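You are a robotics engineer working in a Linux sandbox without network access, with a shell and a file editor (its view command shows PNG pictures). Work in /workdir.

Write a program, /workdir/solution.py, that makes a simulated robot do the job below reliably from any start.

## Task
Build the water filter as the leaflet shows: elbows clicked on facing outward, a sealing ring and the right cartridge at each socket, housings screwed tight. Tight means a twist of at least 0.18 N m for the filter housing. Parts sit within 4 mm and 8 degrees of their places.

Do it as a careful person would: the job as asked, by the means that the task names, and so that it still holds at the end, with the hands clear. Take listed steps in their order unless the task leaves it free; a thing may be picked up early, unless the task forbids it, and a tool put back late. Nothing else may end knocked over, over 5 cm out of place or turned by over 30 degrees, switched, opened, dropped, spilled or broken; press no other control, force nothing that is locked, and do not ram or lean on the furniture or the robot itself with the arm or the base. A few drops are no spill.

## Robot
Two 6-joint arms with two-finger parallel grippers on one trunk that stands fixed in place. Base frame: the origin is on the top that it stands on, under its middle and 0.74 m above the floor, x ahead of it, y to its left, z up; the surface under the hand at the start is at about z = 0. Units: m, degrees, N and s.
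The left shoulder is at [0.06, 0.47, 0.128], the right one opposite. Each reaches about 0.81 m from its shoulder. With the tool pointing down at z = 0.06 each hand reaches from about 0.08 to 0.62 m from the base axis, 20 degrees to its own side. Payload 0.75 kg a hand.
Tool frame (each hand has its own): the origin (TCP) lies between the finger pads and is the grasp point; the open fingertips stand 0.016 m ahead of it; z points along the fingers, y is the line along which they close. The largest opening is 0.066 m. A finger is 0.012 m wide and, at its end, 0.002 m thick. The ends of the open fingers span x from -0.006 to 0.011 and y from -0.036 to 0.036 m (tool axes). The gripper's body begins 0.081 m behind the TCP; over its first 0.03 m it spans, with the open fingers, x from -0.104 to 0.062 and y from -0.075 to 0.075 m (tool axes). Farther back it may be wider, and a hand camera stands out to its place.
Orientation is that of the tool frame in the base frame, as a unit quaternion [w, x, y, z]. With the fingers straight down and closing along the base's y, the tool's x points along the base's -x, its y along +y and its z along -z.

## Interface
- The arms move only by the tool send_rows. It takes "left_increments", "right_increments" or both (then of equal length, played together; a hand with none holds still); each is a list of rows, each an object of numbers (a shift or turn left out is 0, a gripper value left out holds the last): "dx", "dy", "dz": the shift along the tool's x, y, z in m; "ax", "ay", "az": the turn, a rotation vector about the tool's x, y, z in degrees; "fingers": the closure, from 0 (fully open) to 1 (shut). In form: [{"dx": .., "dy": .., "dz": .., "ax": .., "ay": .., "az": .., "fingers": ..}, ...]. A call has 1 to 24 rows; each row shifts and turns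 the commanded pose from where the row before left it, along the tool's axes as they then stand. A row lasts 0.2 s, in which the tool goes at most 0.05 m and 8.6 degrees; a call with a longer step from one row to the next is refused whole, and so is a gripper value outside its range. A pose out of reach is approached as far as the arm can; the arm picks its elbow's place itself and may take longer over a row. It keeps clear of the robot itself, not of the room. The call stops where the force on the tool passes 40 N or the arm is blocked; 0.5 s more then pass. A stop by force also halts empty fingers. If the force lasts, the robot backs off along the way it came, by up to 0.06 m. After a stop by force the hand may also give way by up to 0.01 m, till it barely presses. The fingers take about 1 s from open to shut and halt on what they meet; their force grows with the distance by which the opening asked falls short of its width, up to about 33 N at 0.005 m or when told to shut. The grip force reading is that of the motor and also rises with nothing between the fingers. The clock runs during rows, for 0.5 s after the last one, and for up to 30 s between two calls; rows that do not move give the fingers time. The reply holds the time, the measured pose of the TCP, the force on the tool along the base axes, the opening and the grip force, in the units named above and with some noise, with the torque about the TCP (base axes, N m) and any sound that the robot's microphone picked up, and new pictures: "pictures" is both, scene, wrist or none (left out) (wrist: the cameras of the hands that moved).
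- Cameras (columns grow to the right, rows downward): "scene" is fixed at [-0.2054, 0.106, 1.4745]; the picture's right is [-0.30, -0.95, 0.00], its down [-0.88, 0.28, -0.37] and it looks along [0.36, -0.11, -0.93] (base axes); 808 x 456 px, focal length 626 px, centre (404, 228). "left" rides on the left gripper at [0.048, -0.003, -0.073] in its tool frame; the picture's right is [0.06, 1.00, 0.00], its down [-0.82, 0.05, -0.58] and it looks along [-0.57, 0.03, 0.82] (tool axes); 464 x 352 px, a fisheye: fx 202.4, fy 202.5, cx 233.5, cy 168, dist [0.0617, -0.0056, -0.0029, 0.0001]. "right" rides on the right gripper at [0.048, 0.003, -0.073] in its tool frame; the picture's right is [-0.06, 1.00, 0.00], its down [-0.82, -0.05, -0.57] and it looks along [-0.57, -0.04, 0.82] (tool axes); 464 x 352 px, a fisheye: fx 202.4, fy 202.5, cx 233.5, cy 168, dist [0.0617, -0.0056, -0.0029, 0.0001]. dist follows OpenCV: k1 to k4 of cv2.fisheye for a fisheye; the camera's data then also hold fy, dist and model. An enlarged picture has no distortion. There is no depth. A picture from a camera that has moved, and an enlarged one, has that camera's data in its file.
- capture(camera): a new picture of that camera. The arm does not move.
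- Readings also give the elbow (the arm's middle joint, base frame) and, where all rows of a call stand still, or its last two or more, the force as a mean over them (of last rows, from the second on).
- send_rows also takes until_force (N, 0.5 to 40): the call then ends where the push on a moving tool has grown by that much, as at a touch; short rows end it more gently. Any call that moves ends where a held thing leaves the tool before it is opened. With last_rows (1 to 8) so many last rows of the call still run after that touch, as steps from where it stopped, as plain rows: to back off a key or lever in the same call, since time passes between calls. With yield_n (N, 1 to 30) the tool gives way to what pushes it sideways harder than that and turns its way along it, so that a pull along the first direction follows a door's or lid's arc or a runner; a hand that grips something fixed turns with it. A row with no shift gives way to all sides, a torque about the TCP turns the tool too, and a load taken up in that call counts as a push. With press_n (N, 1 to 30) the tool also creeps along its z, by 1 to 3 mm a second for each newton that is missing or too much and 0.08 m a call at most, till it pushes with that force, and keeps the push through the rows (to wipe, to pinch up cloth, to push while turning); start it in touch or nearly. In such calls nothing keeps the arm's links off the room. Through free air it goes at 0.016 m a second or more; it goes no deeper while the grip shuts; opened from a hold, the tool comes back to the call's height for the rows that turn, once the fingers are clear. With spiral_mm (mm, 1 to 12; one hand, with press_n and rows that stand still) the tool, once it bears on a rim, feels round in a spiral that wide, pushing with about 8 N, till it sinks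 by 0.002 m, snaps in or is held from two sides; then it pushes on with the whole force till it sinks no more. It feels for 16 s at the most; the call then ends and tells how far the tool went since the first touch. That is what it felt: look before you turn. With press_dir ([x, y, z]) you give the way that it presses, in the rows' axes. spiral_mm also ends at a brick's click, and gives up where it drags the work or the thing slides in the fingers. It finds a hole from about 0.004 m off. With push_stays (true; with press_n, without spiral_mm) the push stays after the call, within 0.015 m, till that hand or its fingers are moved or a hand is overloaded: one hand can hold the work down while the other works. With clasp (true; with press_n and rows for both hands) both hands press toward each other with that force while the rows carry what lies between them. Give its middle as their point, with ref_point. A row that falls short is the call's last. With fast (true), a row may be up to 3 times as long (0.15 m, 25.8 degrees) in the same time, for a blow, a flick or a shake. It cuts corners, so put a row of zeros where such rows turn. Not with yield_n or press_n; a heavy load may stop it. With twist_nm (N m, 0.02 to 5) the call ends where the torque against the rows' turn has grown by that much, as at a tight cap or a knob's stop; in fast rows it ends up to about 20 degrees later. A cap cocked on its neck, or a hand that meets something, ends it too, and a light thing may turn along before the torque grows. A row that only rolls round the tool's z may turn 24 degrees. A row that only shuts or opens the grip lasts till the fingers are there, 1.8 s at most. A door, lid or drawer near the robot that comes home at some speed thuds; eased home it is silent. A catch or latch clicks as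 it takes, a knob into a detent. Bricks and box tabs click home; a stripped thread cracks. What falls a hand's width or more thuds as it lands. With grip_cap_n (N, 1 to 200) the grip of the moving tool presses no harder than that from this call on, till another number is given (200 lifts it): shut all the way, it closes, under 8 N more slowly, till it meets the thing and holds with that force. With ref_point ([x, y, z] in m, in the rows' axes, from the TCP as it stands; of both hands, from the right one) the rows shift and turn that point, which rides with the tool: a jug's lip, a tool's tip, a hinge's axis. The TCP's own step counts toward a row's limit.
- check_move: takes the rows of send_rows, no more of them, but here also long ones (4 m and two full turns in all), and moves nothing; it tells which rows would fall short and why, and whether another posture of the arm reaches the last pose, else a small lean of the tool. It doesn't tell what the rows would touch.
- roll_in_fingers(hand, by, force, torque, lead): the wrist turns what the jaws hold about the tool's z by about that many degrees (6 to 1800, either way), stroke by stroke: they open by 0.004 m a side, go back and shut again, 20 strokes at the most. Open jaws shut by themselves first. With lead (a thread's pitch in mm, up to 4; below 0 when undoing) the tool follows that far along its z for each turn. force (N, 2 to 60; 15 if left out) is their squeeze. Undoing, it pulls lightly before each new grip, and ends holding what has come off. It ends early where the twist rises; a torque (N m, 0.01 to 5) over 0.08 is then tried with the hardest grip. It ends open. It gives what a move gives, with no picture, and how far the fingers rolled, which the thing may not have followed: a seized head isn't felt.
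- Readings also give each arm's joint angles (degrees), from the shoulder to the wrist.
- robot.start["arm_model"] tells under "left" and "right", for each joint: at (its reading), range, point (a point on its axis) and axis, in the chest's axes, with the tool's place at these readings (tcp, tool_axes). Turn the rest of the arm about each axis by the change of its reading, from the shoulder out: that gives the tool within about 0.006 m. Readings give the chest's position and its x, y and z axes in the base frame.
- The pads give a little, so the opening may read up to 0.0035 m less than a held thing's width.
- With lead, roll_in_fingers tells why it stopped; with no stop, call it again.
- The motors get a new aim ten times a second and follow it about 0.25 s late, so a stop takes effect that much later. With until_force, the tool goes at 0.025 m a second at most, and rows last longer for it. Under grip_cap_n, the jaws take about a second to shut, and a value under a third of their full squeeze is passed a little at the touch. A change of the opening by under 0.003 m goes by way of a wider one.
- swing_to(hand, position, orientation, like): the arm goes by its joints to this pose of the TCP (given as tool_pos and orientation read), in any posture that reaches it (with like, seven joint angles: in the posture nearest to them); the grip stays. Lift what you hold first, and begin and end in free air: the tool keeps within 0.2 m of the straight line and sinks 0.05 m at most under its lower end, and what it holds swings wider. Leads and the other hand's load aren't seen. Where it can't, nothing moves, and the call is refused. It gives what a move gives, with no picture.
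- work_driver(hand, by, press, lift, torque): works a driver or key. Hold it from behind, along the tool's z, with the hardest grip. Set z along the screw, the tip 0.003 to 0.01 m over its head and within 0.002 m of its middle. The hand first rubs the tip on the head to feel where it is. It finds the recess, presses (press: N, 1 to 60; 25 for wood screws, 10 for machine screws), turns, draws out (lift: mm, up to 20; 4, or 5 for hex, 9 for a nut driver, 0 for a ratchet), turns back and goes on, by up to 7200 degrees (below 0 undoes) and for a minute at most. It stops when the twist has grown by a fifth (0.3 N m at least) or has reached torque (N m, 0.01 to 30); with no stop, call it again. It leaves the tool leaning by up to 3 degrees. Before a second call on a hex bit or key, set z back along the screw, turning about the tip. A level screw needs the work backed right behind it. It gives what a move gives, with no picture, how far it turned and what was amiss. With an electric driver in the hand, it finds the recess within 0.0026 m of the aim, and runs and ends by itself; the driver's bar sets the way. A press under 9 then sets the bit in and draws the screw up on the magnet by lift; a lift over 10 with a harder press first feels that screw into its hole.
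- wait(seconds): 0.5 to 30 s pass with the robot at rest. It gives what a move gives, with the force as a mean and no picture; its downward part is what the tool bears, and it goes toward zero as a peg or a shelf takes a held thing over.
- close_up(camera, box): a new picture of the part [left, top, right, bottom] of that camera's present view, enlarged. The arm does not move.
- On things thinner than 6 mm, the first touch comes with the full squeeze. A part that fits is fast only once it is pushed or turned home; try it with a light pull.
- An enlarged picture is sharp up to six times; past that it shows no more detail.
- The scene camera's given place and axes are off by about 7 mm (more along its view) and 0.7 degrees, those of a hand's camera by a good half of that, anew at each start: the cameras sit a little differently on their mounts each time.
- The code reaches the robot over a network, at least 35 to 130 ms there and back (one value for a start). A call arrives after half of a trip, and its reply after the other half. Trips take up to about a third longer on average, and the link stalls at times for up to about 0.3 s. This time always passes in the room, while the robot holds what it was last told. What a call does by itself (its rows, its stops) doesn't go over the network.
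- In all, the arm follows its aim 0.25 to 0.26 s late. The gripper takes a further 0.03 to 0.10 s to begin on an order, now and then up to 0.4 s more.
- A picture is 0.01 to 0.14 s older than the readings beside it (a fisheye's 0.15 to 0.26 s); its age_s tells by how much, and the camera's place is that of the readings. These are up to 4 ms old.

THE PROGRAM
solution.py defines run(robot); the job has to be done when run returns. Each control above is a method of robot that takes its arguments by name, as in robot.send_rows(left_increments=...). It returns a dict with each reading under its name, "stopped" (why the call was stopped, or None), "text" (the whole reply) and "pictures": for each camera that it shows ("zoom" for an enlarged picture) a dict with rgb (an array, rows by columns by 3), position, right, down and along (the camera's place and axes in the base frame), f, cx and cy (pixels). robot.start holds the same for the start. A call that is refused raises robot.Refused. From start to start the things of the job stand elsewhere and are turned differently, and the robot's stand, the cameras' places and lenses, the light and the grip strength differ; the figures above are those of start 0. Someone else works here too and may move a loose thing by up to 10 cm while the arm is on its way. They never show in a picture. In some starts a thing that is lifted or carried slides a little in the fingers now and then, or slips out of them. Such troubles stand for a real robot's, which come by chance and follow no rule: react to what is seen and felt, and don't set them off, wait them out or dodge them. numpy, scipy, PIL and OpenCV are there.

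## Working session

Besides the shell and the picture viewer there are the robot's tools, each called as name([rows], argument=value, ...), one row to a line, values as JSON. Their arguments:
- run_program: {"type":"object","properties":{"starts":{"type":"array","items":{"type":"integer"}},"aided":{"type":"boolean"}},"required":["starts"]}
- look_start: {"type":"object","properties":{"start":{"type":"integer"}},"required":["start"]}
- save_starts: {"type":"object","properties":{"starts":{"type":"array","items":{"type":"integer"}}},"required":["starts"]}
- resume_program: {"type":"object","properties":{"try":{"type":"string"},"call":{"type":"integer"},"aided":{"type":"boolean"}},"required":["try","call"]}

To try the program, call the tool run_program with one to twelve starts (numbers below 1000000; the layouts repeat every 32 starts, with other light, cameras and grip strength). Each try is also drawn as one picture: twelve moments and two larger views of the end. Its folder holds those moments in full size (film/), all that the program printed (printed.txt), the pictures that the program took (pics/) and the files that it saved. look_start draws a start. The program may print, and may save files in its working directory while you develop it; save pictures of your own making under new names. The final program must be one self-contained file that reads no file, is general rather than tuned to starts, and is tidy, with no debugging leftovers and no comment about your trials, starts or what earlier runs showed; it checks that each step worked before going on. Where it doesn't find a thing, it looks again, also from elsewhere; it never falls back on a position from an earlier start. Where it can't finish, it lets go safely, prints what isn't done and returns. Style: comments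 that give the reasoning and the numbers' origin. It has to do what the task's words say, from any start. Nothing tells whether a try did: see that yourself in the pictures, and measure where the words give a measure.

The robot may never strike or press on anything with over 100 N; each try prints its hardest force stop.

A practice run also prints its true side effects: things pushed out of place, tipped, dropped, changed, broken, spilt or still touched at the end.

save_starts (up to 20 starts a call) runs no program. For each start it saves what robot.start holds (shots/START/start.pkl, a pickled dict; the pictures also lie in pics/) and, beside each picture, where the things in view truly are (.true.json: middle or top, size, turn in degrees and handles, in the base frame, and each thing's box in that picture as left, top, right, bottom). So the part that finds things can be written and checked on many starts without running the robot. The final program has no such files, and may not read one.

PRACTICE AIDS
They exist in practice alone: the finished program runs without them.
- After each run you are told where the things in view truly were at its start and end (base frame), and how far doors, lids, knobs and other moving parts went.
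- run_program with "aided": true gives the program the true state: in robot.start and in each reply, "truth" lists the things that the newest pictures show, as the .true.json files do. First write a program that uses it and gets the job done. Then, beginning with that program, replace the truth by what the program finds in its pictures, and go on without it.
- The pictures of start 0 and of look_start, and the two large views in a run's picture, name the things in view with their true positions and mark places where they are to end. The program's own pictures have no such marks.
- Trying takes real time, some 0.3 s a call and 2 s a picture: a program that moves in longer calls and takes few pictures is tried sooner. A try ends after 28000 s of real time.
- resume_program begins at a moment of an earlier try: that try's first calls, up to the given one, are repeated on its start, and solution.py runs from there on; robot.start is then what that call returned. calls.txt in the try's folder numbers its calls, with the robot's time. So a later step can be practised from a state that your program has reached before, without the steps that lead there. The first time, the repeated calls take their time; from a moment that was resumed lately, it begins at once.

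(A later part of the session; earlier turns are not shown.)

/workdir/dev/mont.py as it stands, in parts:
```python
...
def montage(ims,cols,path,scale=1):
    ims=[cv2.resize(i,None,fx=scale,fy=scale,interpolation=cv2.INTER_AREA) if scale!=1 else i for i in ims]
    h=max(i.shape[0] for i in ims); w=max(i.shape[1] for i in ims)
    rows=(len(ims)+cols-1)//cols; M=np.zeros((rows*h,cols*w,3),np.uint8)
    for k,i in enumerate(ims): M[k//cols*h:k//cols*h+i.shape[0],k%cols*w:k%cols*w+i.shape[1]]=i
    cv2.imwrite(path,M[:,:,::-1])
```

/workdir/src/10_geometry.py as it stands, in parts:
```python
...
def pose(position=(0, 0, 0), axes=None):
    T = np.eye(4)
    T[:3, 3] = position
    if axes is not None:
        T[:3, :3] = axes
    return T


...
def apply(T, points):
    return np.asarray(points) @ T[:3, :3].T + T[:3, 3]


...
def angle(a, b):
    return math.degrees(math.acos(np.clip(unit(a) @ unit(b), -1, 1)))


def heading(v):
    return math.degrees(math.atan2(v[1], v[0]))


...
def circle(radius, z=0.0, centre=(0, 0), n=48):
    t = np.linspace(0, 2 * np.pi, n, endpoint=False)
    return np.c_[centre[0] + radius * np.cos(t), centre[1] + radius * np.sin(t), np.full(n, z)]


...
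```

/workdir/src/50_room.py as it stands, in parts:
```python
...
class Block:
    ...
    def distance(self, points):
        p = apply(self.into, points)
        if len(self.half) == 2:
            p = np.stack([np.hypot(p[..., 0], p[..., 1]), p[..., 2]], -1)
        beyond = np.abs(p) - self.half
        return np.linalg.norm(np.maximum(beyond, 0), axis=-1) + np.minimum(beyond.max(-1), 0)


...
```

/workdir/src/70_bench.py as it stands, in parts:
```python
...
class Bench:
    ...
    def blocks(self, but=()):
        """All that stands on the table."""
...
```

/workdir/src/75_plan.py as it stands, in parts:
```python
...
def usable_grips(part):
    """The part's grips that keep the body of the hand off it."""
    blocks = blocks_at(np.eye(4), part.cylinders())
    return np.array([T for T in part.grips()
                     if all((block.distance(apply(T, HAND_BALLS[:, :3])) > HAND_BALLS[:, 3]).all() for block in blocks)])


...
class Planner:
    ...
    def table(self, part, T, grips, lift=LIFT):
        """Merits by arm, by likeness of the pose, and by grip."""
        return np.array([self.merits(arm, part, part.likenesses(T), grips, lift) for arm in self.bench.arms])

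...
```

```bash
cd /workdir; cat src/70_bench.py src/75_plan.py; cat old/80_handle_old.py
```

```text
# ---------------------------------------------------------------------------
# The workbench: what is known to stand on it, and looking it over.
# ---------------------------------------------------------------------------

# Poses of the right hand (x, y, z, azimuth, lean, roll) from which each spot of its half
# of the table shows from three sides or more. The left hand uses their mirror images.
LOOKOUTS = np.array([(0.27, -0.42, 0.37, 0, 20, 0), (0.3, -0.3, 0.37, 20, 15, 0), (0.2, -0.18, 0.28, 104, -15, 90),
                     (0.32, -0.12, 0.29, 53, 0, 90), (0.38, -0.24, 0.29, 36, 0, 90), (0.38, -0.4, 0.28, 49, -15, -45),
                     (0.38, -0.54, 0.28, 28, -15, -45), (0.26, -0.48, 0.29, -43, -15, -45)])
# How a thing that stands flat on the table may be off its first guess.
FLAT = spread((0.01, 0.01, 0.001), (0.2, 0.2, 3))


class Bench:
    def __init__(self, robot):
        self.link = Link(robot)
        self.arms = [Arm(self.link, side) for side in SIDES]
        self.calibration = Calibration(self.arms)
        self.base, self.boards, self.leaflet = self.calibration.base, self.calibration.boards, None
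        self.elbows = [Elbow("blue elbow", "blue"), Elbow("green elbow", "green")]
        self.rings = [Ring("sealing ring", "red") for _ in SOCKETS]
        self.cartridges = [Cartridge("sediment cartridge", "white"), Cartridge("carbon cartridge", "black"),
                           Cartridge("membrane cartridge", "blue")]
        self.housings = [Housing("filter housing", "white") for _ in SOCKETS]
        self.parts = self.elbows + self.rings + self.cartridges + self.housings
        self.surveyed = False
        self.random = np.random.default_rng(0)

    def other(self, arm):
        return self.arms[1 - self.arms.index(arm)]

    def placed(self, but=()):
        """(part, pose) of the found parts that are in no hand."""
        held = [arm.holding for arm in self.arms]
        return [(part, part.pose if part.seat is None else self.base.pose @ part.seat) for part in self.parts
                if part.pose is not None and part not in held and part not in but]

    # -- What is in the way.

    def robot_blocks(self):
        """The mast between the arms, and the arms' stands."""
        stands = [Block(pose(arm.shoulder * [1, 1, 0]), 0.105, 0.05) for arm in self.arms]
        return [Block(pose((0, 0, 0.4)), 0.06, 0.4)] + stands

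    def board_blocks(self):
        blocks = []
        for T in (board.pose for board in self.boards if board.found):
            blocks.append(Block(T @ pose((0, 0, BOARD[2] / 2)), *BOARD / 2))
            # The ribs run along whichever side of a board has a raised ring.
            ribs = [Block(T @ side @ pose((RIBS_OUT, 0, 0)), *RIBS_HALF, RIB_TOP) for side in headings(0, 360, 90)]
            for ring, at in self.placed():
                if ring in self.rings and ring.middle[2] > (BOARD[2] + RIB_TOP + ring.height) / 2:
                    nearest = min(ribs, key=lambda block: abs(apply(block.into, at[:3, 3])[0]))
                    if nearest.distance(at[:3, 3]) < 0.02 and nearest not in blocks:
                        blocks.append(nearest)
        return blocks

    def blocks(self, but=()):
        """All that stands on the table."""
        blocks = self.robot_blocks()
        # Until it is found, the leaflet may be anywhere at the back of the table.
        blocks.append(Block(pose((0.65, 0, 0)), 0.17, 0.45, LEAFLET_TOP[2] + 0.01) if self.leaflet is None
                      else leaflet_block(self.leaflet))
        if not self.surveyed:
            return blocks + [Block(pose((0.4, 0, 0)), 0.3, 0.7, TALLEST)]
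        blocks += base_blocks(self.base.pose) + self.board_blocks()
        return blocks + [block for part, T in self.placed(but) for block in blocks_at(T, part.cylinders())]

    def screens(self, but=()):
        """All that may hide a thing from a camera."""
        poses = self.placed(but) + [(arm.holding, arm.tool @ arm.in_hand) for arm in self.arms
                                    if arm.holding is not None and arm.holding not in but]
        screens = [block for part, T in poses for block in blocks_at(T, part.opaque())]
        if self.base.found and self.base not in but:
            screens += base_blocks(self.base.pose)
        return screens

    def space(self, arm):
        other = self.other(arm)
        elbow, wrist, tool, _ = links(other.joints, other.origin)
        limbs = [rod(other.origin, elbow, 0.07), rod(elbow, wrist, 0.06), rod(wrist, tool[:3, 3], 0.11)]
        load = None if arm.holding is None else apply(arm.in_hand, arm.holding.skin())
        return Space(arm, self.blocks() + limbs, arm.width, load)

    # -- Getting about.

    def travel(self, arm, tool):
        """Takes the arm to a tool pose through free air."""
        goal = arm.joints_for(tool)
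        if not in_range(goal):
            raise Trouble(f"the {arm.side} arm cannot reach there")
        stopped = arm.follow(self.space(arm).route(goal))
        distance, degrees = gap(arm.tool, tool)
        if distance > 0.03 or degrees > 8:
            raise Trouble(f"the {arm.side} arm fell short by {distance:.3f} m ({stopped})")

    def visit(self, arm, tool):
        """Travels to a pose that is only one of many that would do; whether it got there."""
        try:
            self.travel(arm, tool)
        except Trouble:
            return False
        return True

    def rest(self, arm):
        """Parks the hand high up near its shoulder, clear of the other arm and of the parts."""
        side = np.sign(arm.shoulder[1])
        tool = pose(arm.shoulder * [1, 1, 0] + [0.2, -0.06 * side, 0.3], leaning(-17 * side, 15))
        if np.any(np.greater(gap(arm.tool, tool), (0.03, 20))):
            self.travel(arm, tool)

    def viewpoints(self, arm, target, distances, leans, swings, rolls):
        """Free tool poses that show the target in the upper part of the picture, above the fingers."""
        azimuth, poses = heading(target - arm.origin), []
        sight = unit([-0.2, 0, 1])
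        for distance, lean, swing, roll in itertools.product(distances, leans, swings, rolls):
            axes = leaning(azimuth + swing, lean, roll)
            poses.append(pose(target - axes @ (distance * sight + arm.nominal_mount[:3, 3]), axes))
        poses = np.array(poses)
        return poses[self.space(arm).clearance_at(poses) > MARGIN]

    # -- The base, and the calibration that rests on it.

    def sight_base(self, arm, view):
        """The base's pose as this view shows it, or None."""
        return self.calibration.sight(arm, view.behind(self.screens([self.base])), self.base)

    def spot_base(self, shots, evidence):
        """Seeks the base afresh in pictures, each with the arm as it stood; whether it was found."""
        before = self.base.pose
        for T in itertools.chain(*evidence.proposals(base_outline, headings(0, 360, 3), 3, 2)):
            self.base.guess(T, 0.02, 5)
            nearest = sorted(shots, key=lambda shot: gap(shot[0].camera, T)[0])[:6]
            if sum(self.sight_base(arm, arm.view(picture)) is not None for arm, picture in nearest):
                self.base.found = True
                return True
        self.base.guess(before, 0.002, 1)
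        return False

    def find_base(self, arm):
        for target in ((0.27, -0.03, 0), (0.25, 0.1, 0), (0.25, -0.16, 0), (0.4, -0.03, 0), (0.15, -0.03, 0)):
            poses = self.viewpoints(arm, np.array(target), (0.4, 0.35), (10, 20, 30), (0, 20, -20), (0, 30, -30))
            if len(poses) and self.visit(arm, poses[0]):
                picture = arm.picture()
                if self.spot_base([(arm, picture)], Evidence([arm.view(picture)])):
                    return
        raise Trouble("the filter base was not found")

    def calibrate(self, arm):
        """Views the base from postures as unlike each other as may be."""
        for _ in range(3):
            self.calibration.learn_mount(arm, arm.picture())
        for attempt in range(3):
            if attempt or not self.base.found:
                self.find_base(arm)
            poses = self.viewpoints(arm, self.base.pose[:3, 3], (0.29, 0.36), (-15, 0, 15, 30, 45),
                                    (-50, -25, 0, 25, 50), (-90, -45, 0, 45, 90))
            postures, chosen = arm.joints_for(poses) * [1, 1, 1, 1.5, 1.5, 0.5], []
            for _ in range(7):
                apart = np.linalg.norm(postures[:, None] - postures[chosen or [attempt]], axis=-1).min(1)
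                chosen.append(int(apart.argmax()))
            sightings = [self.visit(arm, poses[k]) and self.sight_base(arm, arm.look()) is not None
                         for k in sorted(chosen, key=lambda k: postures[k, 5])]
            if sum(sightings) >= 4:
                return
        raise Trouble(f"the {arm.side} hand's camera could not be calibrated")

    # -- Looking the table over.

    def look_round(self, scatter):
        """Pictures from all lookouts, each with the arm as it stood. With scatter, from somewhat elsewhere."""
        shots = []
        for arm in self.arms:
            side = -np.sign(arm.shoulder[1])
            for lookout in LOOKOUTS * [1, side, 1, side, 1, side]:
                tries = lookout + scatter * self.random.normal(size=(20, 6)) * [0.05, 0.05, 0.01, 15, 10, 30]
                poses = np.array([pose(each[:3], leaning(*each[3:])) for each in tries])
                poses = poses[self.space(arm).clearance_at(poses) > MARGIN]
                if len(poses) and self.visit(arm, poses[0]):
                    shots.append((arm.frozen(), arm.picture()))
            self.rest(arm)
        return shots

    def find_fixtures(self, shots):
        """Finds the base, the boards and the leaflet. The boards carry the calibration out to the table's sides."""
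        views = [arm.view(picture) for arm, picture in shots]
        evidence = Evidence(views)
        nearest = sorted(shots, key=lambda shot: gap(shot[0].camera, self.base.pose)[0])[:6]
        self.base.loosen(0.001, 0.3)
        if not sum(self.sight_base(arm, arm.view(picture)) is not None for arm, picture in nearest):
            self.spot_base(shots, evidence)
        evidence.clear(base_blocks(self.base.pose))
        fits = [fit(showing(views, T[:3, 3], 8) or views, board_outline, T, FLAT, reaches=(5, 3, 2, 2))
                for T, in evidence.proposals(board_outline, headings(0, 90, 2), 4, 1)]
        for board, found in zip(self.boards, sorted(fits, key=lambda each: -each.support)):
            board.guess(found.pose, 0.01, 2)
            near = [shot for shot in shots if gap(shot[0].camera, found.pose)[0] < 0.47]
            sightings = [self.calibration.sight(arm, arm.view(picture), board) is not None for arm, picture in near]
            board.found = any(sightings) or found.support > 0.55
        evidence.clear(self.board_blocks(), 0.012)
        # The leaflet faces the robot, more or less.
        fits = [fit(showing(views, T[:3, 3], 8) or views, leaflet_outline, T, FLAT, reaches=(8, 5, 3, 2))
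                for T, in evidence.proposals(leaflet_outline, headings(-120, -60, 1), 8, 1)]
        found = max(fits, key=lambda each: each.support, default=None)
        if found is not None and found.support > 0.55:
            self.leaflet = found.pose

    def find_parts(self, shots):
        """Finds all parts that are not yet fitted, those that are easiest to tell first."""
        for part in self.parts:
            if part.seat is None:
                part.pose = None
        views, base = [arm.view(picture) for arm, picture in shots], self.base.pose
        evidence = Evidence(views)
        evidence.clear(self.robot_blocks() + [Block(pose(arm.shoulder), 0.1, 0.1) for arm in self.arms], 0.015)
        evidence.clear([block for part, T in self.placed() for block in blocks_at(T, part.cylinders())], 0.003)
        evidence.clear([] if self.leaflet is None else [leaflet_block(self.leaflet)], 0)
        labels = [Block(base @ pose((c[0], LABEL_Y, SLAB[2])), *LABEL_HALF, 0.004) for c in SOCKETS]
        white, black, blue = self.cartridges
        for group, known in ((self.rings, []), (self.elbows[1:], []), ([blue], labels), (self.elbows[:1], []),
                             ([black], base_blocks(base)), (self.housings, []), ([white], [])):
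            evidence.clear(known)
            missing = [part for part in group if part.pose is None]
            if missing:
                screens = self.screens()
                poses = sought(evidence, [view.behind(screens) for view in views], missing[0], len(missing))
                for part, T in zip(missing, poses):
                    part.pose = T
                    evidence.clear(blocks_at(T, part.cylinders()))

    def survey(self):
        """Looks the whole table over, and again from elsewhere while something is missing."""
        for arm in self.arms:
            self.rest(arm)
        again, self.surveyed, shots = self.surveyed, False, []
        for scatter in (again, True, True):
            shots += self.look_round(scatter)
            self.find_fixtures(shots)
            self.find_parts(shots)
            if self.leaflet is not None and all(part.pose is not None for part in self.parts):
                break
        self.surveyed = True
# ---------------------------------------------------------------------------
# Choosing arm and grip, and where to stand a part in between.
# ---------------------------------------------------------------------------

# The hand comes to a part, and leaves it, along the fingers from this far back.
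STAND_OFF = 0.055
# A part is lifted this far before it is carried, which takes it off any peg or stem.
LIFT = 0.04


def usable_grips(part):
    """The part's grips that keep the body of the hand off it."""
    blocks = blocks_at(np.eye(4), part.cylinders())
    return np.array([T for T in part.grips()
                     if all((block.distance(apply(T, HAND_BALLS[:, :3])) > HAND_BALLS[:, 3]).all() for block in blocks)])


class Move:
    """Taking a part at rest with a grip, to set it down at stage or, if that is None, to fit it."""

    def __init__(self, cost, arm=None, rest=None, grip_pose=None, stage=None):
        self.cost, self.arm, self.rest, self.grip, self.stage = cost, arm, rest, grip_pose, stage


class Planner:
    # Taking and putting each have a merit of 2 at best, so that a perfect move costs 1.5.
    MOVE_COST = 5.5

    def __init__(self, bench):
        self.bench = bench

    def merits(self, arm, part, rests, grips, lift):
        """How well each grip (columns) suits the part at each resting pose (rows); -inf where it won't do.

        The hand must get there and away with open fingers, and be able to rise by lift."""
        tools = (rests[:, None] @ grips).reshape(-1, 4, 4)
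        space = Space(arm, self.bench.blocks([part]), part.opening)
        lean, slant = np.degrees(np.arccos(np.clip(-tools[:, 2, 2], -1, 1))), np.degrees(np.arcsin(np.clip(tools[:, 2, 1], -1, 1)))
        # The tool's x points up where the camera is above the hand; below it, it sees more of the work.
        merit = -(lean / 50) ** 2 - (slant / 15) ** 2 - np.clip(tools[:, 2, 0], 0, 1)
        alive = np.flatnonzero((lean < 85) & (np.abs(slant) < 25))
        worst, home = np.full(len(tools), np.inf), arm.joints_for(tools)
        for back, up in ((0, 0), (0, lift), (STAND_OFF, 0), (0.02, 0), (0, lift / 2)):
            q = arm.joints_for(pose((0, 0, up)) @ backed(tools[alive], back))
            gaps = np.where(np.abs(q - home[alive]).max(1) < 60, space.clearance(q), -1)
            slack = np.minimum(q - LOWEST, HIGHEST - q).min(1)
            worst[alive] = np.minimum(worst[alive], np.minimum(gaps / 0.012, 1) + np.minimum(slack / 15, 1))
            alive = alive[gaps > 0.0002]
        result = np.full(len(tools), -np.inf)
        result[alive] = merit[alive] + worst[alive]
        return result.reshape(len(rests), len(grips))

    def table(self, part, T, grips, lift=LIFT):
        """Merits by arm, by likeness of the pose, and by grip."""
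        return np.array([self.merits(arm, part, part.likenesses(T), grips, lift) for arm in self.bench.arms])

    def free_spots(self, part, room, count):
        """Places on the bare table with this much room round them, spread out and near the part's way."""
        bench = self.bench
        places = grid((0.08, 0.62, 19), (-0.55, 0.45, 34), (0.006, 0.006, 1))
        free = np.min([block.distance(places + z * Z) for block in bench.blocks([part]) for z in (0, 0.06)], 0)
        reach = np.min([np.abs(np.linalg.norm(places - arm.shoulder, axis=1) - 0.4) for arm in bench.arms], 0)
        detour = segment_distance(places, part.middle, bench.base.pose[:3, 3])
        merit, spots = np.where(free > room, np.minimum(free - room, 0.07) - 0.3 * reach - 0.1 * detour, -np.inf), []
        while len(spots) < count and merit.max() > -np.inf:
            spots.append(places[merit.argmax()] * [1, 1, 0])
            merit[np.linalg.norm(places - spots[-1], axis=1) < 0.09] = -np.inf
        return spots

    def stages(self, part, lying):
        """Poses in which the part may be set down on the table."""
        if lying:
            attitudes = [rz(yaw) @ tipped for yaw in range(0, 360, 45) for tipped in part.lying]
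            spots = self.free_spots(part, part.height / 2 + 0.035, 3)
        else:
            attitudes = [rz(yaw) for yaw in (range(0, 360, 45) if len(part.spins) == 1 else [0])]
            spots = self.free_spots(part, part.radius + 0.03, 8 if len(attitudes) == 1 else 4)
        return [shifted(part.resting(axes), spot) for spot in spots for axes in attitudes]

    def fitting_merits(self, part, seat, grips):
        """The merits at the seat. A tall part's foot only shows if the camera is well off its axis."""
        cameras = grips @ self.bench.arms[0].nominal_mount[:, 3]
        blind = 3 * ramp(-np.hypot(cameras[:, 0], cameras[:, 1]), -0.045, -0.025) * (part.height > 0.05)
        goal = shifted(self.bench.base.pose @ seat, part.drop * Z)
        return self.table(part, goal, grips, part.clears + 0.012) - blind

    def plan(self, part, seat, direct_only=False):
        """The first move of the cheapest way to get the part to its seat."""
        grips = usable_grips(part)
        taking = self.table(part, part.pose, grips)
        stages, tables = [None, None], [taking.max(1), self.fitting_merits(part, seat, grips).max(1)]
        # More ways of setting it down are tried only while the best way so far is a poor one.
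        for lying, good_enough in ((None, 3.7), (False, 8), (True, 0)):
            if lying is not None:
                more = self.stages(part, lying)
                stages += more
                tables += [self.table(part, T, grips).max(1) for T in more]
            flat = np.array(tables).reshape(len(tables), -1)
            costs = self.MOVE_COST - np.array([(row + flat).max(1) for row in flat])
            path = shortest_path(costs)
            cost = np.inf if path is None else costs[path[:-1], path[1:]].sum()
            if direct_only or cost < good_enough:
                break
        if path is None:
            return Move(cost)
        k, g = np.unravel_index((tables[0] + tables[path[1]]).argmax(), tables[0].shape)
        rest = part.likenesses(part.pose)[taking[k, :, g].argmax()]
        return Move(cost, self.bench.arms[k], rest, grips[g], stages[path[1]])

    def best_pose(self, arm, goals, lift):
        """Among poses for the held part and their likenesses, the one that suits the hand best."""
        poses = np.vstack([arm.holding.likenesses(T) for T in goals])
        merits = self.merits(arm, arm.holding, poses, inv(arm.in_hand)[None], lift)[:, 0]
        if merits.max() == -np.inf:
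            raise Trouble(f"the {arm.holding.name} sits badly in the hand")
        return poses[merits.argmax()]
# ---------------------------------------------------------------------------
# Choosing grips, picking up and putting down.
# ---------------------------------------------------------------------------

# The hand comes to a part, and leaves it, along the fingers from this far back.
STAND_OFF = 0.055


def backed(tool, by):
    return tool @ pose((0, 0, -by))


def usable_grips(part):
    """The part's grips that keep the body of the hand off it."""
    blocks = part_blocks(part, np.eye(4))
    return np.array([T for T in part.grips()
                     if all((block.distance(apply(T, HAND_BALLS[:, :3])) > HAND_BALLS[:, 3]).all() for block in blocks)])


class Handling:
    def __init__(self, bench):
        self.bench = bench

    def merits(self, arm, part, rests, grips, lift):
        """How well each grip (columns) suits the part at each resting pose (rows); -inf where it won't do.

        The hand must get there and away with open fingers, and be able to rise by lift."""
        tools = (rests[:, None] @ grips).reshape(-1, 4, 4)
        space = Space(arm, self.bench.blocks(arm, [part], other_arm=False), part.opening)
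        lean, slant = np.degrees(np.arccos(-tools[:, 2, 2])), np.degrees(np.arcsin(tools[:, 2, 1]))
        # The tool's x points up where the camera is above the hand; below it, it sees more of the work.
        merit = -(lean / 50) ** 2 - (slant / 15) ** 2 - np.clip(tools[:, 2, 0], 0, 1)
        alive = np.flatnonzero((lean < 85) & (np.abs(slant) < 25))
        worst, home = np.full(len(tools), np.inf), arm.joints_for(tools)
        for back, up in ((0, 0), (0, lift), (STAND_OFF, 0), (0.02, 0), (0, lift / 2)):
            q = arm.joints_for(pose((0, 0, up)) @ backed(tools[alive], back))
            gaps = np.where(np.abs(q - home[alive]).max(1) < 60, space.clearance(q), -1)
            slack = np.minimum(q - LOWEST, HIGHEST - q).min(1)
            worst[alive] = np.minimum(worst[alive], np.minimum(gaps / 0.012, 1) + np.minimum(slack / 15, 1))
            alive = alive[gaps > 0.0002]
        result = np.full(len(tools), -np.inf)
        result[alive] = merit[alive] + worst[alive]
        return result.reshape(len(rests), len(grips))

    def best_transfer(self, part, goal, lift):
        """(merit, arm, tool pose) of the best single move of the part to the goal."""
        grips, rests, options = usable_grips(part), part.likenesses(part.pose), []
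        for arm in self.bench.arms:
            taking = self.merits(arm, part, rests, grips, 0.04)
            total = taking + self.merits(arm, part, goal @ part.spins, grips, lift).max(0)
            r, g = np.unravel_index(total.argmax(), total.shape)
            options.append((total[r, g], arm, rests[r], grips[g]))
        return max(options, key=lambda option: option[0])

    def see(self, arm, part, shift):
        """Fits a resting part anew in an enlarged picture; whether it was found within about shift."""
        view = arm.look_closely(apply(part.pose, part.skin()), 0.006 + 2 * shift)
        view.hide(self.bench.occluders([part]))
        loose = spread(shift, (1.5, 1.5, 4))
        for start in (part.pose, None):
            start = search(view, part.outline, part.pose, loose) if start is None else start
            found = fit([view], part.outline, start, loose, part.pose)
            if found.support > 0.8:
                break
        self.last = view, found
        if found.support < 0.7:
            return False
        part.pose = found.pose
        return True

    def see_held(self, arm, view=None):
        """Fits the held part's pose in the hand; whether it was found."""
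        part, expected = arm.holding, arm.tool @ arm.in_hand
        view = arm.look_closely(apply(expected, part.skin()), 0.008) if view is None else view
        # The fingers fix it across their faces, but it may slide along them, swing, and roll between them.
        loose = spread_about(expected, spread((0.004, 0.001, 0.004), (1.5, 6, 2)), arm.tool) + spread(0, (0, 0, 8))
        fits = [fit([view], part.outline, start, loose, expected)
                for start in (expected, search(view, part.outline, expected, loose))]
        found = max(fits, key=lambda each: each.support)
        self.last = view, found
        if found.support < 0.7:
            return False
        arm.in_hand = inv(arm.tool) @ found.pose
        return True

    def pick(self, arm, part, grip_pose):
        bench = self.bench
        bench.rest(bench.other(arm))
        arm.set_opening(part.opening)
        bench.travel(arm, backed(part.pose @ grip_pose, STAND_OFF))
        if not self.see(arm, part, 0.005):
            raise Trouble(f"the {part.name} is not where it was")
        arm.glide(backed(part.pose @ grip_pose, 0.025))
        arm.settle(backed(part.pose @ grip_pose, 0.025), across=0.0015)
        if not self.see(arm, part, 0.002):
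            raise Trouble(f"the {part.name} is not where it was")
        tool = part.pose @ grip_pose
        arm.glide(tool, 0.05)
        arm.settle(tool, across=0.0012, height=0.0015, tries=3)
        before = arm.tool
        arm.set_opening(0)
        in_hand = inv(before) @ part.pose
        arm.holding, arm.in_hand = part, shifted(in_hand, -Y * apply(in_hand, grip_pose[:3, 3])[1])
        arm.glide(shifted(tool, 0.04 * Z), 0.06)
        return self.see_held(arm)

    def let_go(self, arm):
        part = arm.holding
        part.pose = arm.tool @ arm.in_hand
        arm.set_opening(part.opening)
        arm.holding = arm.in_hand = None
        arm.glide(backed(arm.tool, STAND_OFF), 0.08)

    def best_tool(self, arm, goal, lift):
        """The best tool pose that puts the held part at the goal."""
        rests = goal @ arm.holding.spins
        merits = self.merits(arm, arm.holding, rests, inv(arm.in_hand)[None], lift)[:, 0]
        if merits.max() == -np.inf:
            raise Trouble("the part sits badly in the hand")
        return rests[merits.argmax()]
```

```bash
cd /workdir; cat dev/aid.py dev/load.py dev/pl1.py dev/s.sh dev/m.py dev/det4.py; cd dev; timeout 500 python3 pl1.py 0 1 10 11 16
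```

```text
# development helpers: logging robot, truth seeding
from load import *
import time, traceback, load
np.set_printoptions(suppress=True,linewidth=200)
class Spy:
    """logs every call; saves pictures with the believed state"""
    def __init__(s,robot): s.r=robot; s.start=robot.start; s.Refused=robot.Refused; s.n=0; s.truth={}; s.take(robot.start); s.f=open('spy.txt','w'); s.t=0
    def take(s,r):
        if r.get('truth'): s.last=r['truth']
    def __getattr__(s,name):
        def f(**k):
            r=getattr(s.r,name)(**k); s.n+=1; s.take(r); s.t=r.get('t',s.t)
            d={a:(len(b) if 'increments' in a else b) for a,b in k.items()}
            extra=[l for l in r['text'].split('\n') if not l.startswith(('left_','right_','chest','t:','left joints','right joints','truth')) and 'times; it has' not in l]
            side='left' if 'left_increments' in k or k.get('hand')=='left' else 'right'
            s.f.write(f"#{s.n} t={s.t} {name} {d} {r.get(side+'_tool_pos','')} F{r.get(side+'_contact_force','')} M{r.get(side+'_moment','')} w={r.get(side+'_grip_width','')} {' | '.join(extra)[:400]}\n"); s.f.flush()
            return r
        return f
    def say(s,*a): s.f.write('>> '+' '.join(str(x) for x in a)+'\n'); s.f.flush()
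    def true(s):
        s.capture(camera='scene'); return s.last
def true_pose(t,part):
    c=np.array(t['centre']); R=rz(t['yaw']+(180 if part.name=='blue elbow' else 0))
    if t['tilt']==0: return pose(c-R@[.0075 if part.kind=='elbow' else 0,0,part.height/2],R)
    return None
def seed(bench,truth):
    used=set()
    for t in truth:
        if 'board' in t['name']: bench.boards.append(pose([*t['centre'][:2],0],rz(t['yaw'])))
        if t['name']=='leaflet': bench.leaflet=pose([*t['centre'][:2],0],rz(t['yaw']))@pose((0,-.096,0))
        for p in bench.parts:
            if p.name==t['name'] and id(p) not in used: used.add(id(p)); p.pose=true_pose(t,p); p.truth=t; break
    bench.surveyed=True
def mm(v): return np.round(np.asarray(v)*1000,1)
def dd(A,B):
    d=difference(A,B); R=A[:3,:3]; return f"{mm(R@d[:3])}mm {np.round(np.degrees(R@d[3:]),1)}deg"
def save(name,im): cv2.imwrite(name,im[:,:,::-1])
def guard(fn):
    def run(robot):
        spy=Spy(robot)
        try: fn(spy)
        except Exception: spy.say(traceback.format_exc()); print(traceback.format_exc()[-600:])
    return run
def checkpoint(R,obj,b,name=''):
    r=b.link.robot; b.link.robot=None; rep=b.link.reply; b.link.reply={k:v for k,v in rep.items() if k!='pictures'}
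    pickle.dump(obj,open(f'ck_{R.n}.pkl','wb')); b.link.robot=r; b.link.reply=rep; R.say('checkpoint',R.n,name)
def restore(R,path,n):
    obj=pickle.load(open(f'/workdir/runs/{path}/ck_{n}.pkl','rb')); b=getattr(obj,'bench',obj); b.link.robot=R; b.link.reply={**b.link.reply,**R.start}; R.n=n; return obj
def shot(H,part,name,extra=None):
    v,f=H.last; im=draw(v,part.outline,f.pose,S=1.5)
    if extra is not None: im=draw(v,base_outline,extra,im,(0,255,255),S=1.5)
    save(name+'.png',im); return f"sup {f.support:.2f} n {f.count}"
def setup(R):
    b=Bench(R)
    for a in b.arms: b.rest(a)
    for a in b.arms:
        n=b.calibrate(a); b.rest(a); R.say(a.side,n,np.round(a.error[:12],2),mm(a.error[12:]),b.calibration.state[:3])
    seed(b,R.true()); H=Handling(b); checkpoint(R,H,b,'calibrated'); return H
def tr(R,name): return [(t['centre'],t['yaw'],t['tilt'],t['foot_top_z']) for t in R.true() if t['name']==name]
def probe(R,H,part,seat,entry,stop,tag,lift=None):
    b=H.bench; lift=entry+.012
    m,a,rest,g=H.best_transfer(part,b.base@seat,lift); R.say(part.name,m,a.side,'lean',angle(g[:3,2],-Z))
    if m==-np.inf: return None
    part.pose=rest
    ok=H.pick(a,part,g); R.say('picked',ok,a.width,shot(H,part,tag+'0'),dd(inv(g),a.in_hand))
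    goal=H.best_tool(a,b.base@seat,lift); seat=inv(b.base)@goal
    b.travel(a,shifted(goal,lift*Z)@inv(a.in_hand)); v=a.look(); B=b.sight_base(a,v)
    if B is None: R.say('no base'); B=b.base
    R.say('base',dd(b.base,B)); old=a.in_hand; H.see_held(a); R.say(shot(H,part,tag+'1',B),dd(old,a.in_hand))
    def st(up): R.say(f'{up*1000:.0f} foot',dd(B@seat,a.tool@a.in_hand))
    ups=[entry+.009,entry+.006,entry+.003,entry+.001,entry-.002,entry-.005]
    while ups[-1]>stop+.001: ups.append(max(stop,ups[-1]-(.004 if ups[-1]<.035 else .025)))
    miss=0
    for k,up in enumerate(ups):
        a.glide(shifted(B@seat,up*Z)@inv(a.in_hand),.03); st(up)
        miss=(a.tool@a.in_hand)[2,3]-(B@seat)[2,3]-up
        if miss>.003 and k>1: break
        if part.kind=='housing' and .02<up<.036 and not hasattr(part,'again'):
            part.again=1; v=a.look(); B2=b.sight_base(a,v); B=B if B2 is None else B2;  old=a.in_hand; H.see_held(a); R.say(B2 is None,shot(H,part,tag+'1b',B),dd(old,a.in_hand))
    old=a.in_hand; H.see_held(a); R.say(shot(H,part,tag+'2',B),dd(old,a.in_hand)); st(up)
    if miss>.002: a.glide(shifted(a.tool,miss*Z))
    H.let_go(a); R.say(H.see(a,part,.003),shot(H,part,tag+'3'),dd(B@seat,part.pose)); b.rest(a)
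    R.say('truth',tr(R,part.name)); checkpoint(R,H,b,tag)
import glob,sys,pickle,json,os
sys.path[:0]=['/workdir/tmp','/workdir/dev']
for f in sorted(glob.glob('/workdir/src/*.py')): exec(compile(open(f).read(),f,'exec'))
from mont import montage
def draw(view,shape,T,im=None,col=(255,0,255),S=2):
    if im is None:
        im=view.rgb.copy(); im[~view.free]=im[~view.free]//2+np.array([0,60,0],np.uint8); im=cv2.resize(im,None,fx=S,fy=S,interpolation=cv2.INTER_CUBIC)
    px,n,k,_=projected(view,visible_edges(view,shape,T),T)
    for u in px:
        if np.abs(u).max()<5000: cv2.circle(im,tuple(np.rint((u+.5)*S-.5).astype(int)),1 if S>1 else 0,col,-1)
    return im
from sv2 import *
def seats(b):
    o=[(b.elbows[0],pose((*STEMS[0],.03),rz(180))),(b.elbows[1],pose((*STEMS[1],.03)))]
    for grp,src in ((b.rings,.25),(b.cartridges,.3),(b.housings,-.3)):
        ks=sorted(range(3),key=lambda k:-abs(apply(b.base.pose,[*SOCKETS[k],0])[1]-src))
        o+=[(grp[k],pose((*SOCKETS[k],grp[k].level))) for k in ks]
    return o
for k in sys.argv[1:]:
    b=pickle.load(open(f'/workdir/tmp/bench{k}.pkl','rb')); P=Planner(b); out=[]
    for p in b.elbows:
        a=min([rx(r) for r in (0,90,180,270)],key=lambda A:np.linalg.norm(A[2]-p.pose[2,:3])); R=p.pose[:3,:3]; R=aligning(R@a[2],Z)@R
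        lev=min(LEVELS,key=lambda l:abs(apply(p.resting(R,l),p.centroid)[2]-p.middle[2])); p.pose=shifted(p.resting(R,lev),p.middle*[1,1,0])
    for p,seat in seats(b):
        o=p.name[0]+p.kind[0]+('/' if p.tilt>30 else ' ')
        for n in range(4):
            t0=time.time(); m=P.plan(p,seat); dt=time.time()-t0
            if m.arm is None: o+='NONE'; break
            o+=f"{m.cost:.1f}{m.arm.side[0]}{angle((m.rest@m.grip)[:3,2],-Z):.0f}"+(f"[{dt:.0f}s]" if dt>5 else '')
            if m.stage is None: break
            p.pose=m.stage; o+='>'+('U' if p.tilt<30 else 'L')
        p.seat=seat; out.append(o)
    print(k,' | '.join(out),flush=True)
#!/bin/bash
# compact spy log: notes, with force and sounds of the call before
awk '/^#/{l=$0; sub(/^#[0-9]+ t=[0-9.]+ /,"",l); if(match(l,/F\[[^]]*\]/)) f=substr(l,RSTART,RLENGTH); if(match(l,/w=[0-9.]+ .+/)){x=substr(l,RSTART,RLENGTH); print "   " $1, $3, x}; next} {if($0~/foot/) print $0, f; else print}' "$@" | cut -c1-${W:-260}
import sys,cv2,glob
from mont import montage
cols=int(sys.argv[1]); scale=float(sys.argv[2]); fs=[f for a in sys.argv[3:] for f in sorted(glob.glob(a))]
print(fs); montage([cv2.imread(f)[:,:,::-1] for f in fs],cols,'/workdir/tmp/a.png',scale)
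from sv2 import *
def report(b,T):
    o=[]
    for p in b.parts:
        tt=[t for t in T if t['name']==p.name]
        if p.pose is None: o.append(f'MISSING {p.name}'); continue
        m=np.vstack(p.solids()); m=apply(p.pose,(m.min(0)+m.max(0))/2); d=np.linalg.norm(np.array([t['centre'] for t in tt])-m,axis=1); t=tt[d.argmin()]
        tilt=min(abs(p.tilt-t['tilt']),abs(180-p.tilt-t['tilt']) if p.is_reversible else 999)
        if d.min()>.016 or tilt>(18 if p.kind=='elbow' else 5): o.append(f"{p.name} off {d.min()*1000:.0f} tilt {p.tilt:.0f}({t['tilt']})")
        if p.kind=='housing' and t['tilt']>45: o.append(f"h-yaw {wrap(heading(p.pose[:3,2])-t['yaw']):.0f}")
    t=[t for t in T if t['name']=='leaflet'][0]; L0=pose([*t['centre'][:2],0],rz(t['yaw']))@pose((0,-.096,0))
    o.append('leaflet '+('NONE' if b.leaflet is None else f'{gap(b.leaflet,L0)[0]*1000:.0f}')); o.append(str([x.found for x in b.boards])+str(len(b.board_blocks())))
    return '; '.join(o)
if __name__=='__main__':
  for run in sys.argv[1:] or RUNS:
    link,arms,C,shots,T=old_survey(run); t0=time.time(); C.state[[29,50]]+=.002
    b=Bench(link.robot); b.arms,b.calibration,b.base,b.boards=arms,C,C.base,C.boards; b.base.found=True
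    b.find_fixtures(shots); t1=time.time(); b.find_parts(shots)
    print(run,report(b,T),round(t1-t0),round(time.time()-t1),flush=True)
    b.link.robot=None; b.surveyed=True; b.truth=T; pickle.dump(b,open(f'/workdir/tmp/bench{run[9:]}.pkl','wb'))
0 be/6.7r30[6s]>U1.6r10 | ge 1.5r0 | sr 3.1l1 | sr 3.1l1 | sr 3.1l1 | sc 1.6l10 | cc 1.5l0 | mc 1.5l0 | fh 1.6r10 | fh 1.6r10 | fh/7.0r18[5s]
1 be/6.7r30>U1.5l0 | ge/NONE | sr 3.2l10 | sr 3.2l9 | sr 3.2l11 | mc 1.8l9 | cc 1.8l19 | sc 1.8l19 | fh 1.6r0 | fh 1.6r0 | fh/4.7r10[6s]
10 be/6.1r40[5s]>U1.5r0 | ge 2.2r20 | sr 3.0l1 | sr 2.9l0 | sr 3.1l9 | sc 1.5l1 | cc 1.6l10 | mc/4.4l27 | fh 1.6r9 | fh 1.5r0 | fh 1.5r1
11 be 2.0r0 | ge 1.6r10 | sr 3.0l1 | sr 2.9l1 | sr 3.0l1 | sc/4.2l29 | cc 1.6l9 | mc 1.6l9 | fh/6.3r19 | fh 1.6r10 | fh/NONE
16 be 1.8r20 | ge 1.5r0 | sr 3.5l19 | sr 3.6l20 | sr 4.0l19 | mc/5.0l19 | cc 2.2l30 | sc 2.3l29 | fh/NONE | fh 1.6r10 | fh 1.6r0
```

```bash
cd /workdir/dev; timeout 550 python3 pl1.py 19 2 4 5 7 9; cat sv2.py; ls ../tmp/*.pkl ../shots/1 ../shots/1/pics
```

```text
19 be 1.5r0 | ge 1.9r0 | sr 3.5l19 | sr 3.1l0 | sr 2.9l1 | sc 2.2l30 | cc/4.7l20[8s] | mc 1.6l9 | fh/6.0r10[7s] | fh 1.6r9 | fh 1.6r9
2 be 1.6r10 | ge 1.5r0 | sr 4.8l30 | sr 3.2l10 | sr 3.0l0 | mc 2.8l40 | cc/4.0l15[7s] | sc 1.6l10 | fh 2.2r30 | fh 1.6r10 | fh 1.6r10
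4 be/7.1r30>U1.5r0 | ge/11.6r40[10s]>L6.1l30[7s] | sr 3.5l19 | sr 3.0l1 | sr 3.1l1 | mc 2.2l29 | cc 1.6l9 | sc 1.6l9 | fh 1.6r10 | fh/NONE | fh 1.8r20
5 be 1.5r0 | ge/7.4r40[7s]>U1.8l20 | sr 3.2l8 | sr 2.9l1 | sr 2.9l1 | sc 1.8l19 | cc 1.6l9 | mc 1.6l9 | fh 2.8r40 | fh 1.8r20 | fh 1.5r0
7 be 1.5r0 | ge 2.0r0 | sr 3.1l11 | sr 3.3l1 | sr 3.2l2 | sc 1.8l19 | cc/4.0l27[6s] | mc 1.5l1 | fh 1.8r19 | fh 1.5r1 | fh 1.5r0
9 be 1.5r0 | ge 2.4r20 | sr 3.2l9 | sr 2.9l2 | sr 2.8l1 | sc 1.8l19 | cc 1.6l8 | mc/4.3l35[6s] | fh 2.1r19 | fh 1.6r9 | fh 1.5r0
from aid import *
class Fake:
    def __init__(s,k): s.start=pickle.load(open(f'/workdir/shots/{k}/start.pkl','rb'))
def old_survey(run):
    """bench (calibrated on the base) + shots, rebuilt from the 020 data"""
    k=int(run.split('start')[1]); d=pickle.load(open(f'/workdir/runs/{run}/survey.pkl','rb'))
    old=pickle.load(open(glob.glob(f'/workdir/runs/{run}/ck_*.pkl')[0],'rb'))
    link=Link(Fake(k)); arms=[Arm(link,s) for s in SIDES]; C=Calibration(arms)
    idx=np.r_[0:3,9:51]; C.state[idx]=old.calibration.state; C.covariance[np.ix_(idx,idx)]=old.calibration.covariance
    shots=[]
    for e in d['views']:
        a=arms[SIDES.index(e['side'])].frozen(); T=View(e['pic']).read_pose@inv(a.nominal_mount); s=a.side
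        q=joints_for(T,a.shoulder)*JOINT_SIGNS[s]
        a.link.reply={**a.link.reply,f'{s}_tool_pos':T[:3,3],f'{s}_orientation':np.roll(Rotation.from_matrix(T[:3,:3]).as_quat(),1),f'{s}_joint angles':np.insert(q,2,0),f'{s}_grip_width':e['width']}
        shots.append((a,e['pic']))
    tru={}
    for t in [t for e in d['views'] for t in e['truth']]+d['truth']: tru[(t['name'],tuple(np.round(t['centre'],2)))]=t
    return link,arms,C,shots,[t for t in tru.values() if 'shirt' not in t['name']]
RUNS=[r.split('/')[-2] for r in sorted(glob.glob('/workdir/runs/020_*/survey.pkl'))]
../tmp/bench0.pkl
../tmp/bench1.pkl
../tmp/bench10.pkl
../tmp/bench11.pkl
../tmp/bench16.pkl
../tmp/bench19.pkl
../tmp/bench2.pkl
../tmp/bench4.pkl
../tmp/bench5.pkl
../tmp/bench7.pkl
../tmp/bench9.pkl
../tmp/cal21.pkl

../shots/1:
pics
start.pkl

../shots/1/pics:
000_left.json
000_left.png
000_left.true.json
000_right.json
000_right.png
000_right.true.json
000_scene.json
000_scene.png
000_scene.true.json
```

```bash
cd /workdir/dev; cat > pl2.py <<'E'
from sv2 import *
def topview(b,extra=()):
    S=800; im=np.full((int(.85*S),int(1.25*S),3),255,np.uint8)
    px=lambda p:np.c_[(0.6-p[...,1])*S,(0.78-p[...,0])*S].astype(np.int32)
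    g=np.stack(np.meshgrid(np.arange(-.05,.75,.002),np.arange(-.65,.6,.002),indexing='ij'),-1).reshape(-1,2)
    for z,c in ((.006,(220,220,200)),(.018,(190,190,190)),(.04,(120,120,200)),(.1,(200,80,80))):
        P=np.c_[g,np.full(len(g),z)]
        for bl in b.blocks():
            n=np.linalg.norm(P-bl.centre,axis=1)<bl.reach
            for u in px(P[n][bl.distance(P[n])<0]): cv2.circle(im,tuple(u),1,c,-1)
    for p in b.parts:
        if p.pose is not None and p.tilt>30: cv2.arrowedLine(im,tuple(px(p.pose[None,:3,3])[0]),tuple(px(apply(p.pose,[[0,0,p.height]]))[0]),(0,0,0),2)
    return im
if __name__=='__main__':
  ims=[]
  for k in sys.argv[1:]:
    b=pickle.load(open(f'/workdir/tmp/bench{k}.pkl','rb')); P=Planner(b); ims.append(topview(b))
    for p in b.parts:
        if p.tilt>30 and not(p.is_reversible and p.tilt>150):
            g=usable_grips(p); t=P.table(p,p.pose,g)
            print(k,p.name,np.round(p.middle,3),'tilt',round(p.tilt),'head',round(heading(p.pose[:3,2])),'spout',round(heading(p.pose[:3,0])),'n',np.isfinite(t).sum((1,2)),'best',np.round(t.max((1,2)),1))
            if p.kind=='housing':
                print('  leans',[round(angle(x[:3,2],-Z)) for x in g]); print('  take',np.round(t.max(1),1))
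  montage(ims,2,'/workdir/tmp/a.png',.8)
E
python3 pl2.py 1 11 16 4
```

```text
1 blue elbow [ 0.248 -0.19   0.007] tilt 99 head 95 spout -174 n [0 0] best [-inf -inf]
1 green elbow [ 0.209 -0.363  0.01 ] tilt 96 head -75 spout -167 n [0 0] best [-inf -inf]
1 filter housing [ 0.449 -0.161  0.028] tilt 90 head 92 spout -79 n [11 14] best [0.6 2. ]
  leans [90, 80, 70, 60, 50, 40, 30, 20, 10, 0, 10, 20, 30, 40, 50, 60, 70, 80, 90]
  take [[-inf -inf -inf -0.5  0.5  0.6 -0.1 -inf -inf -inf -inf -inf -inf -inf -0.  -0.9 -inf -inf -inf]
 [ 2.   2.   0.3  0.1 -inf -inf -inf -inf -inf -inf -inf -inf -inf -inf -inf -0.5  0.   1.8  2. ]]
11 sediment cartridge [0.551 0.246 0.018] tilt 91 head 4 spout -177 n [13  0] best [ 1.6 -inf]
11 filter housing [ 0.37  -0.548  0.029] tilt 89 head -91 spout -94 n [0 0] best [-inf -inf]
  leans [90, 80, 70, 60, 50, 40, 30, 20, 10, 0, 10, 20, 30, 40, 50, 60, 70, 80, 90]
  take [[-inf -inf -inf -inf -inf -inf -inf -inf -inf -inf -inf -inf -inf -inf -inf -inf -inf -inf -inf]
 [-inf -inf -inf -inf -inf -inf -inf -inf -inf -inf -inf -inf -inf -inf -inf -inf -inf -inf -inf]]
11 filter housing [ 0.53  -0.371  0.032] tilt 91 head -2 spout 178 n [0 3] best [-inf  0.8]
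  leans [90, 80, 70, 60, 50, 40, 30, 20, 10, 0, 10, 20, 30, 40, 50, 60, 70, 80, 90]
  take [[-inf -inf -inf -inf -inf -inf -inf -inf -inf -inf -inf -inf -inf -inf -inf -inf -inf -inf -inf]
 [ 0.1 -inf -inf -inf -inf -inf -inf -inf -inf -inf -inf -inf -inf -inf -inf -inf -inf -0.2  0.8]]
16 membrane cartridge [0.55  0.397 0.014] tilt 89 head -176 spout -177 n [10  0] best [ 1.3 -inf]
16 filter housing [ 0.383 -0.553  0.028] tilt 90 head -75 spout -80 n [0 0] best [-inf -inf]
  leans [90, 80, 70, 60, 50, 40, 30, 20, 10, 0, 10, 20, 30, 40, 50, 60, 70, 80, 90]
  take [[-inf -inf -inf -inf -inf -inf -inf -inf -inf -inf -inf -inf -inf -inf -inf -inf -inf -inf -inf]
 [-inf -inf -inf -inf -inf -inf -inf -inf -inf -inf -inf -inf -inf -inf -inf -inf -inf -inf -inf]]
4 blue elbow [ 0.199 -0.265  0.005] tilt 101 head -155 spout 115 n [0 0] best [-inf -inf]
4 green elbow [ 0.181 -0.341  0.014] tilt 167 head 107 spout -124 n [0 0] best [-inf -inf]
4 filter housing [ 0.502 -0.128  0.031] tilt 89 head 88 spout 88 n [0 0] best [-inf -inf]
  leans [90, 80, 70, 60, 50, 40, 30, 20, 10, 0, 10, 20, 30, 40, 50, 60, 70, 80, 90]
  take [[-inf -inf -inf -inf -inf -inf -inf -inf -inf -inf -inf -inf -inf -inf -inf -inf -inf -inf -inf]
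 [-inf -inf -inf -inf -inf -inf -inf -inf -inf -inf -inf -inf -inf -inf -inf -inf -inf -inf -inf]]
```

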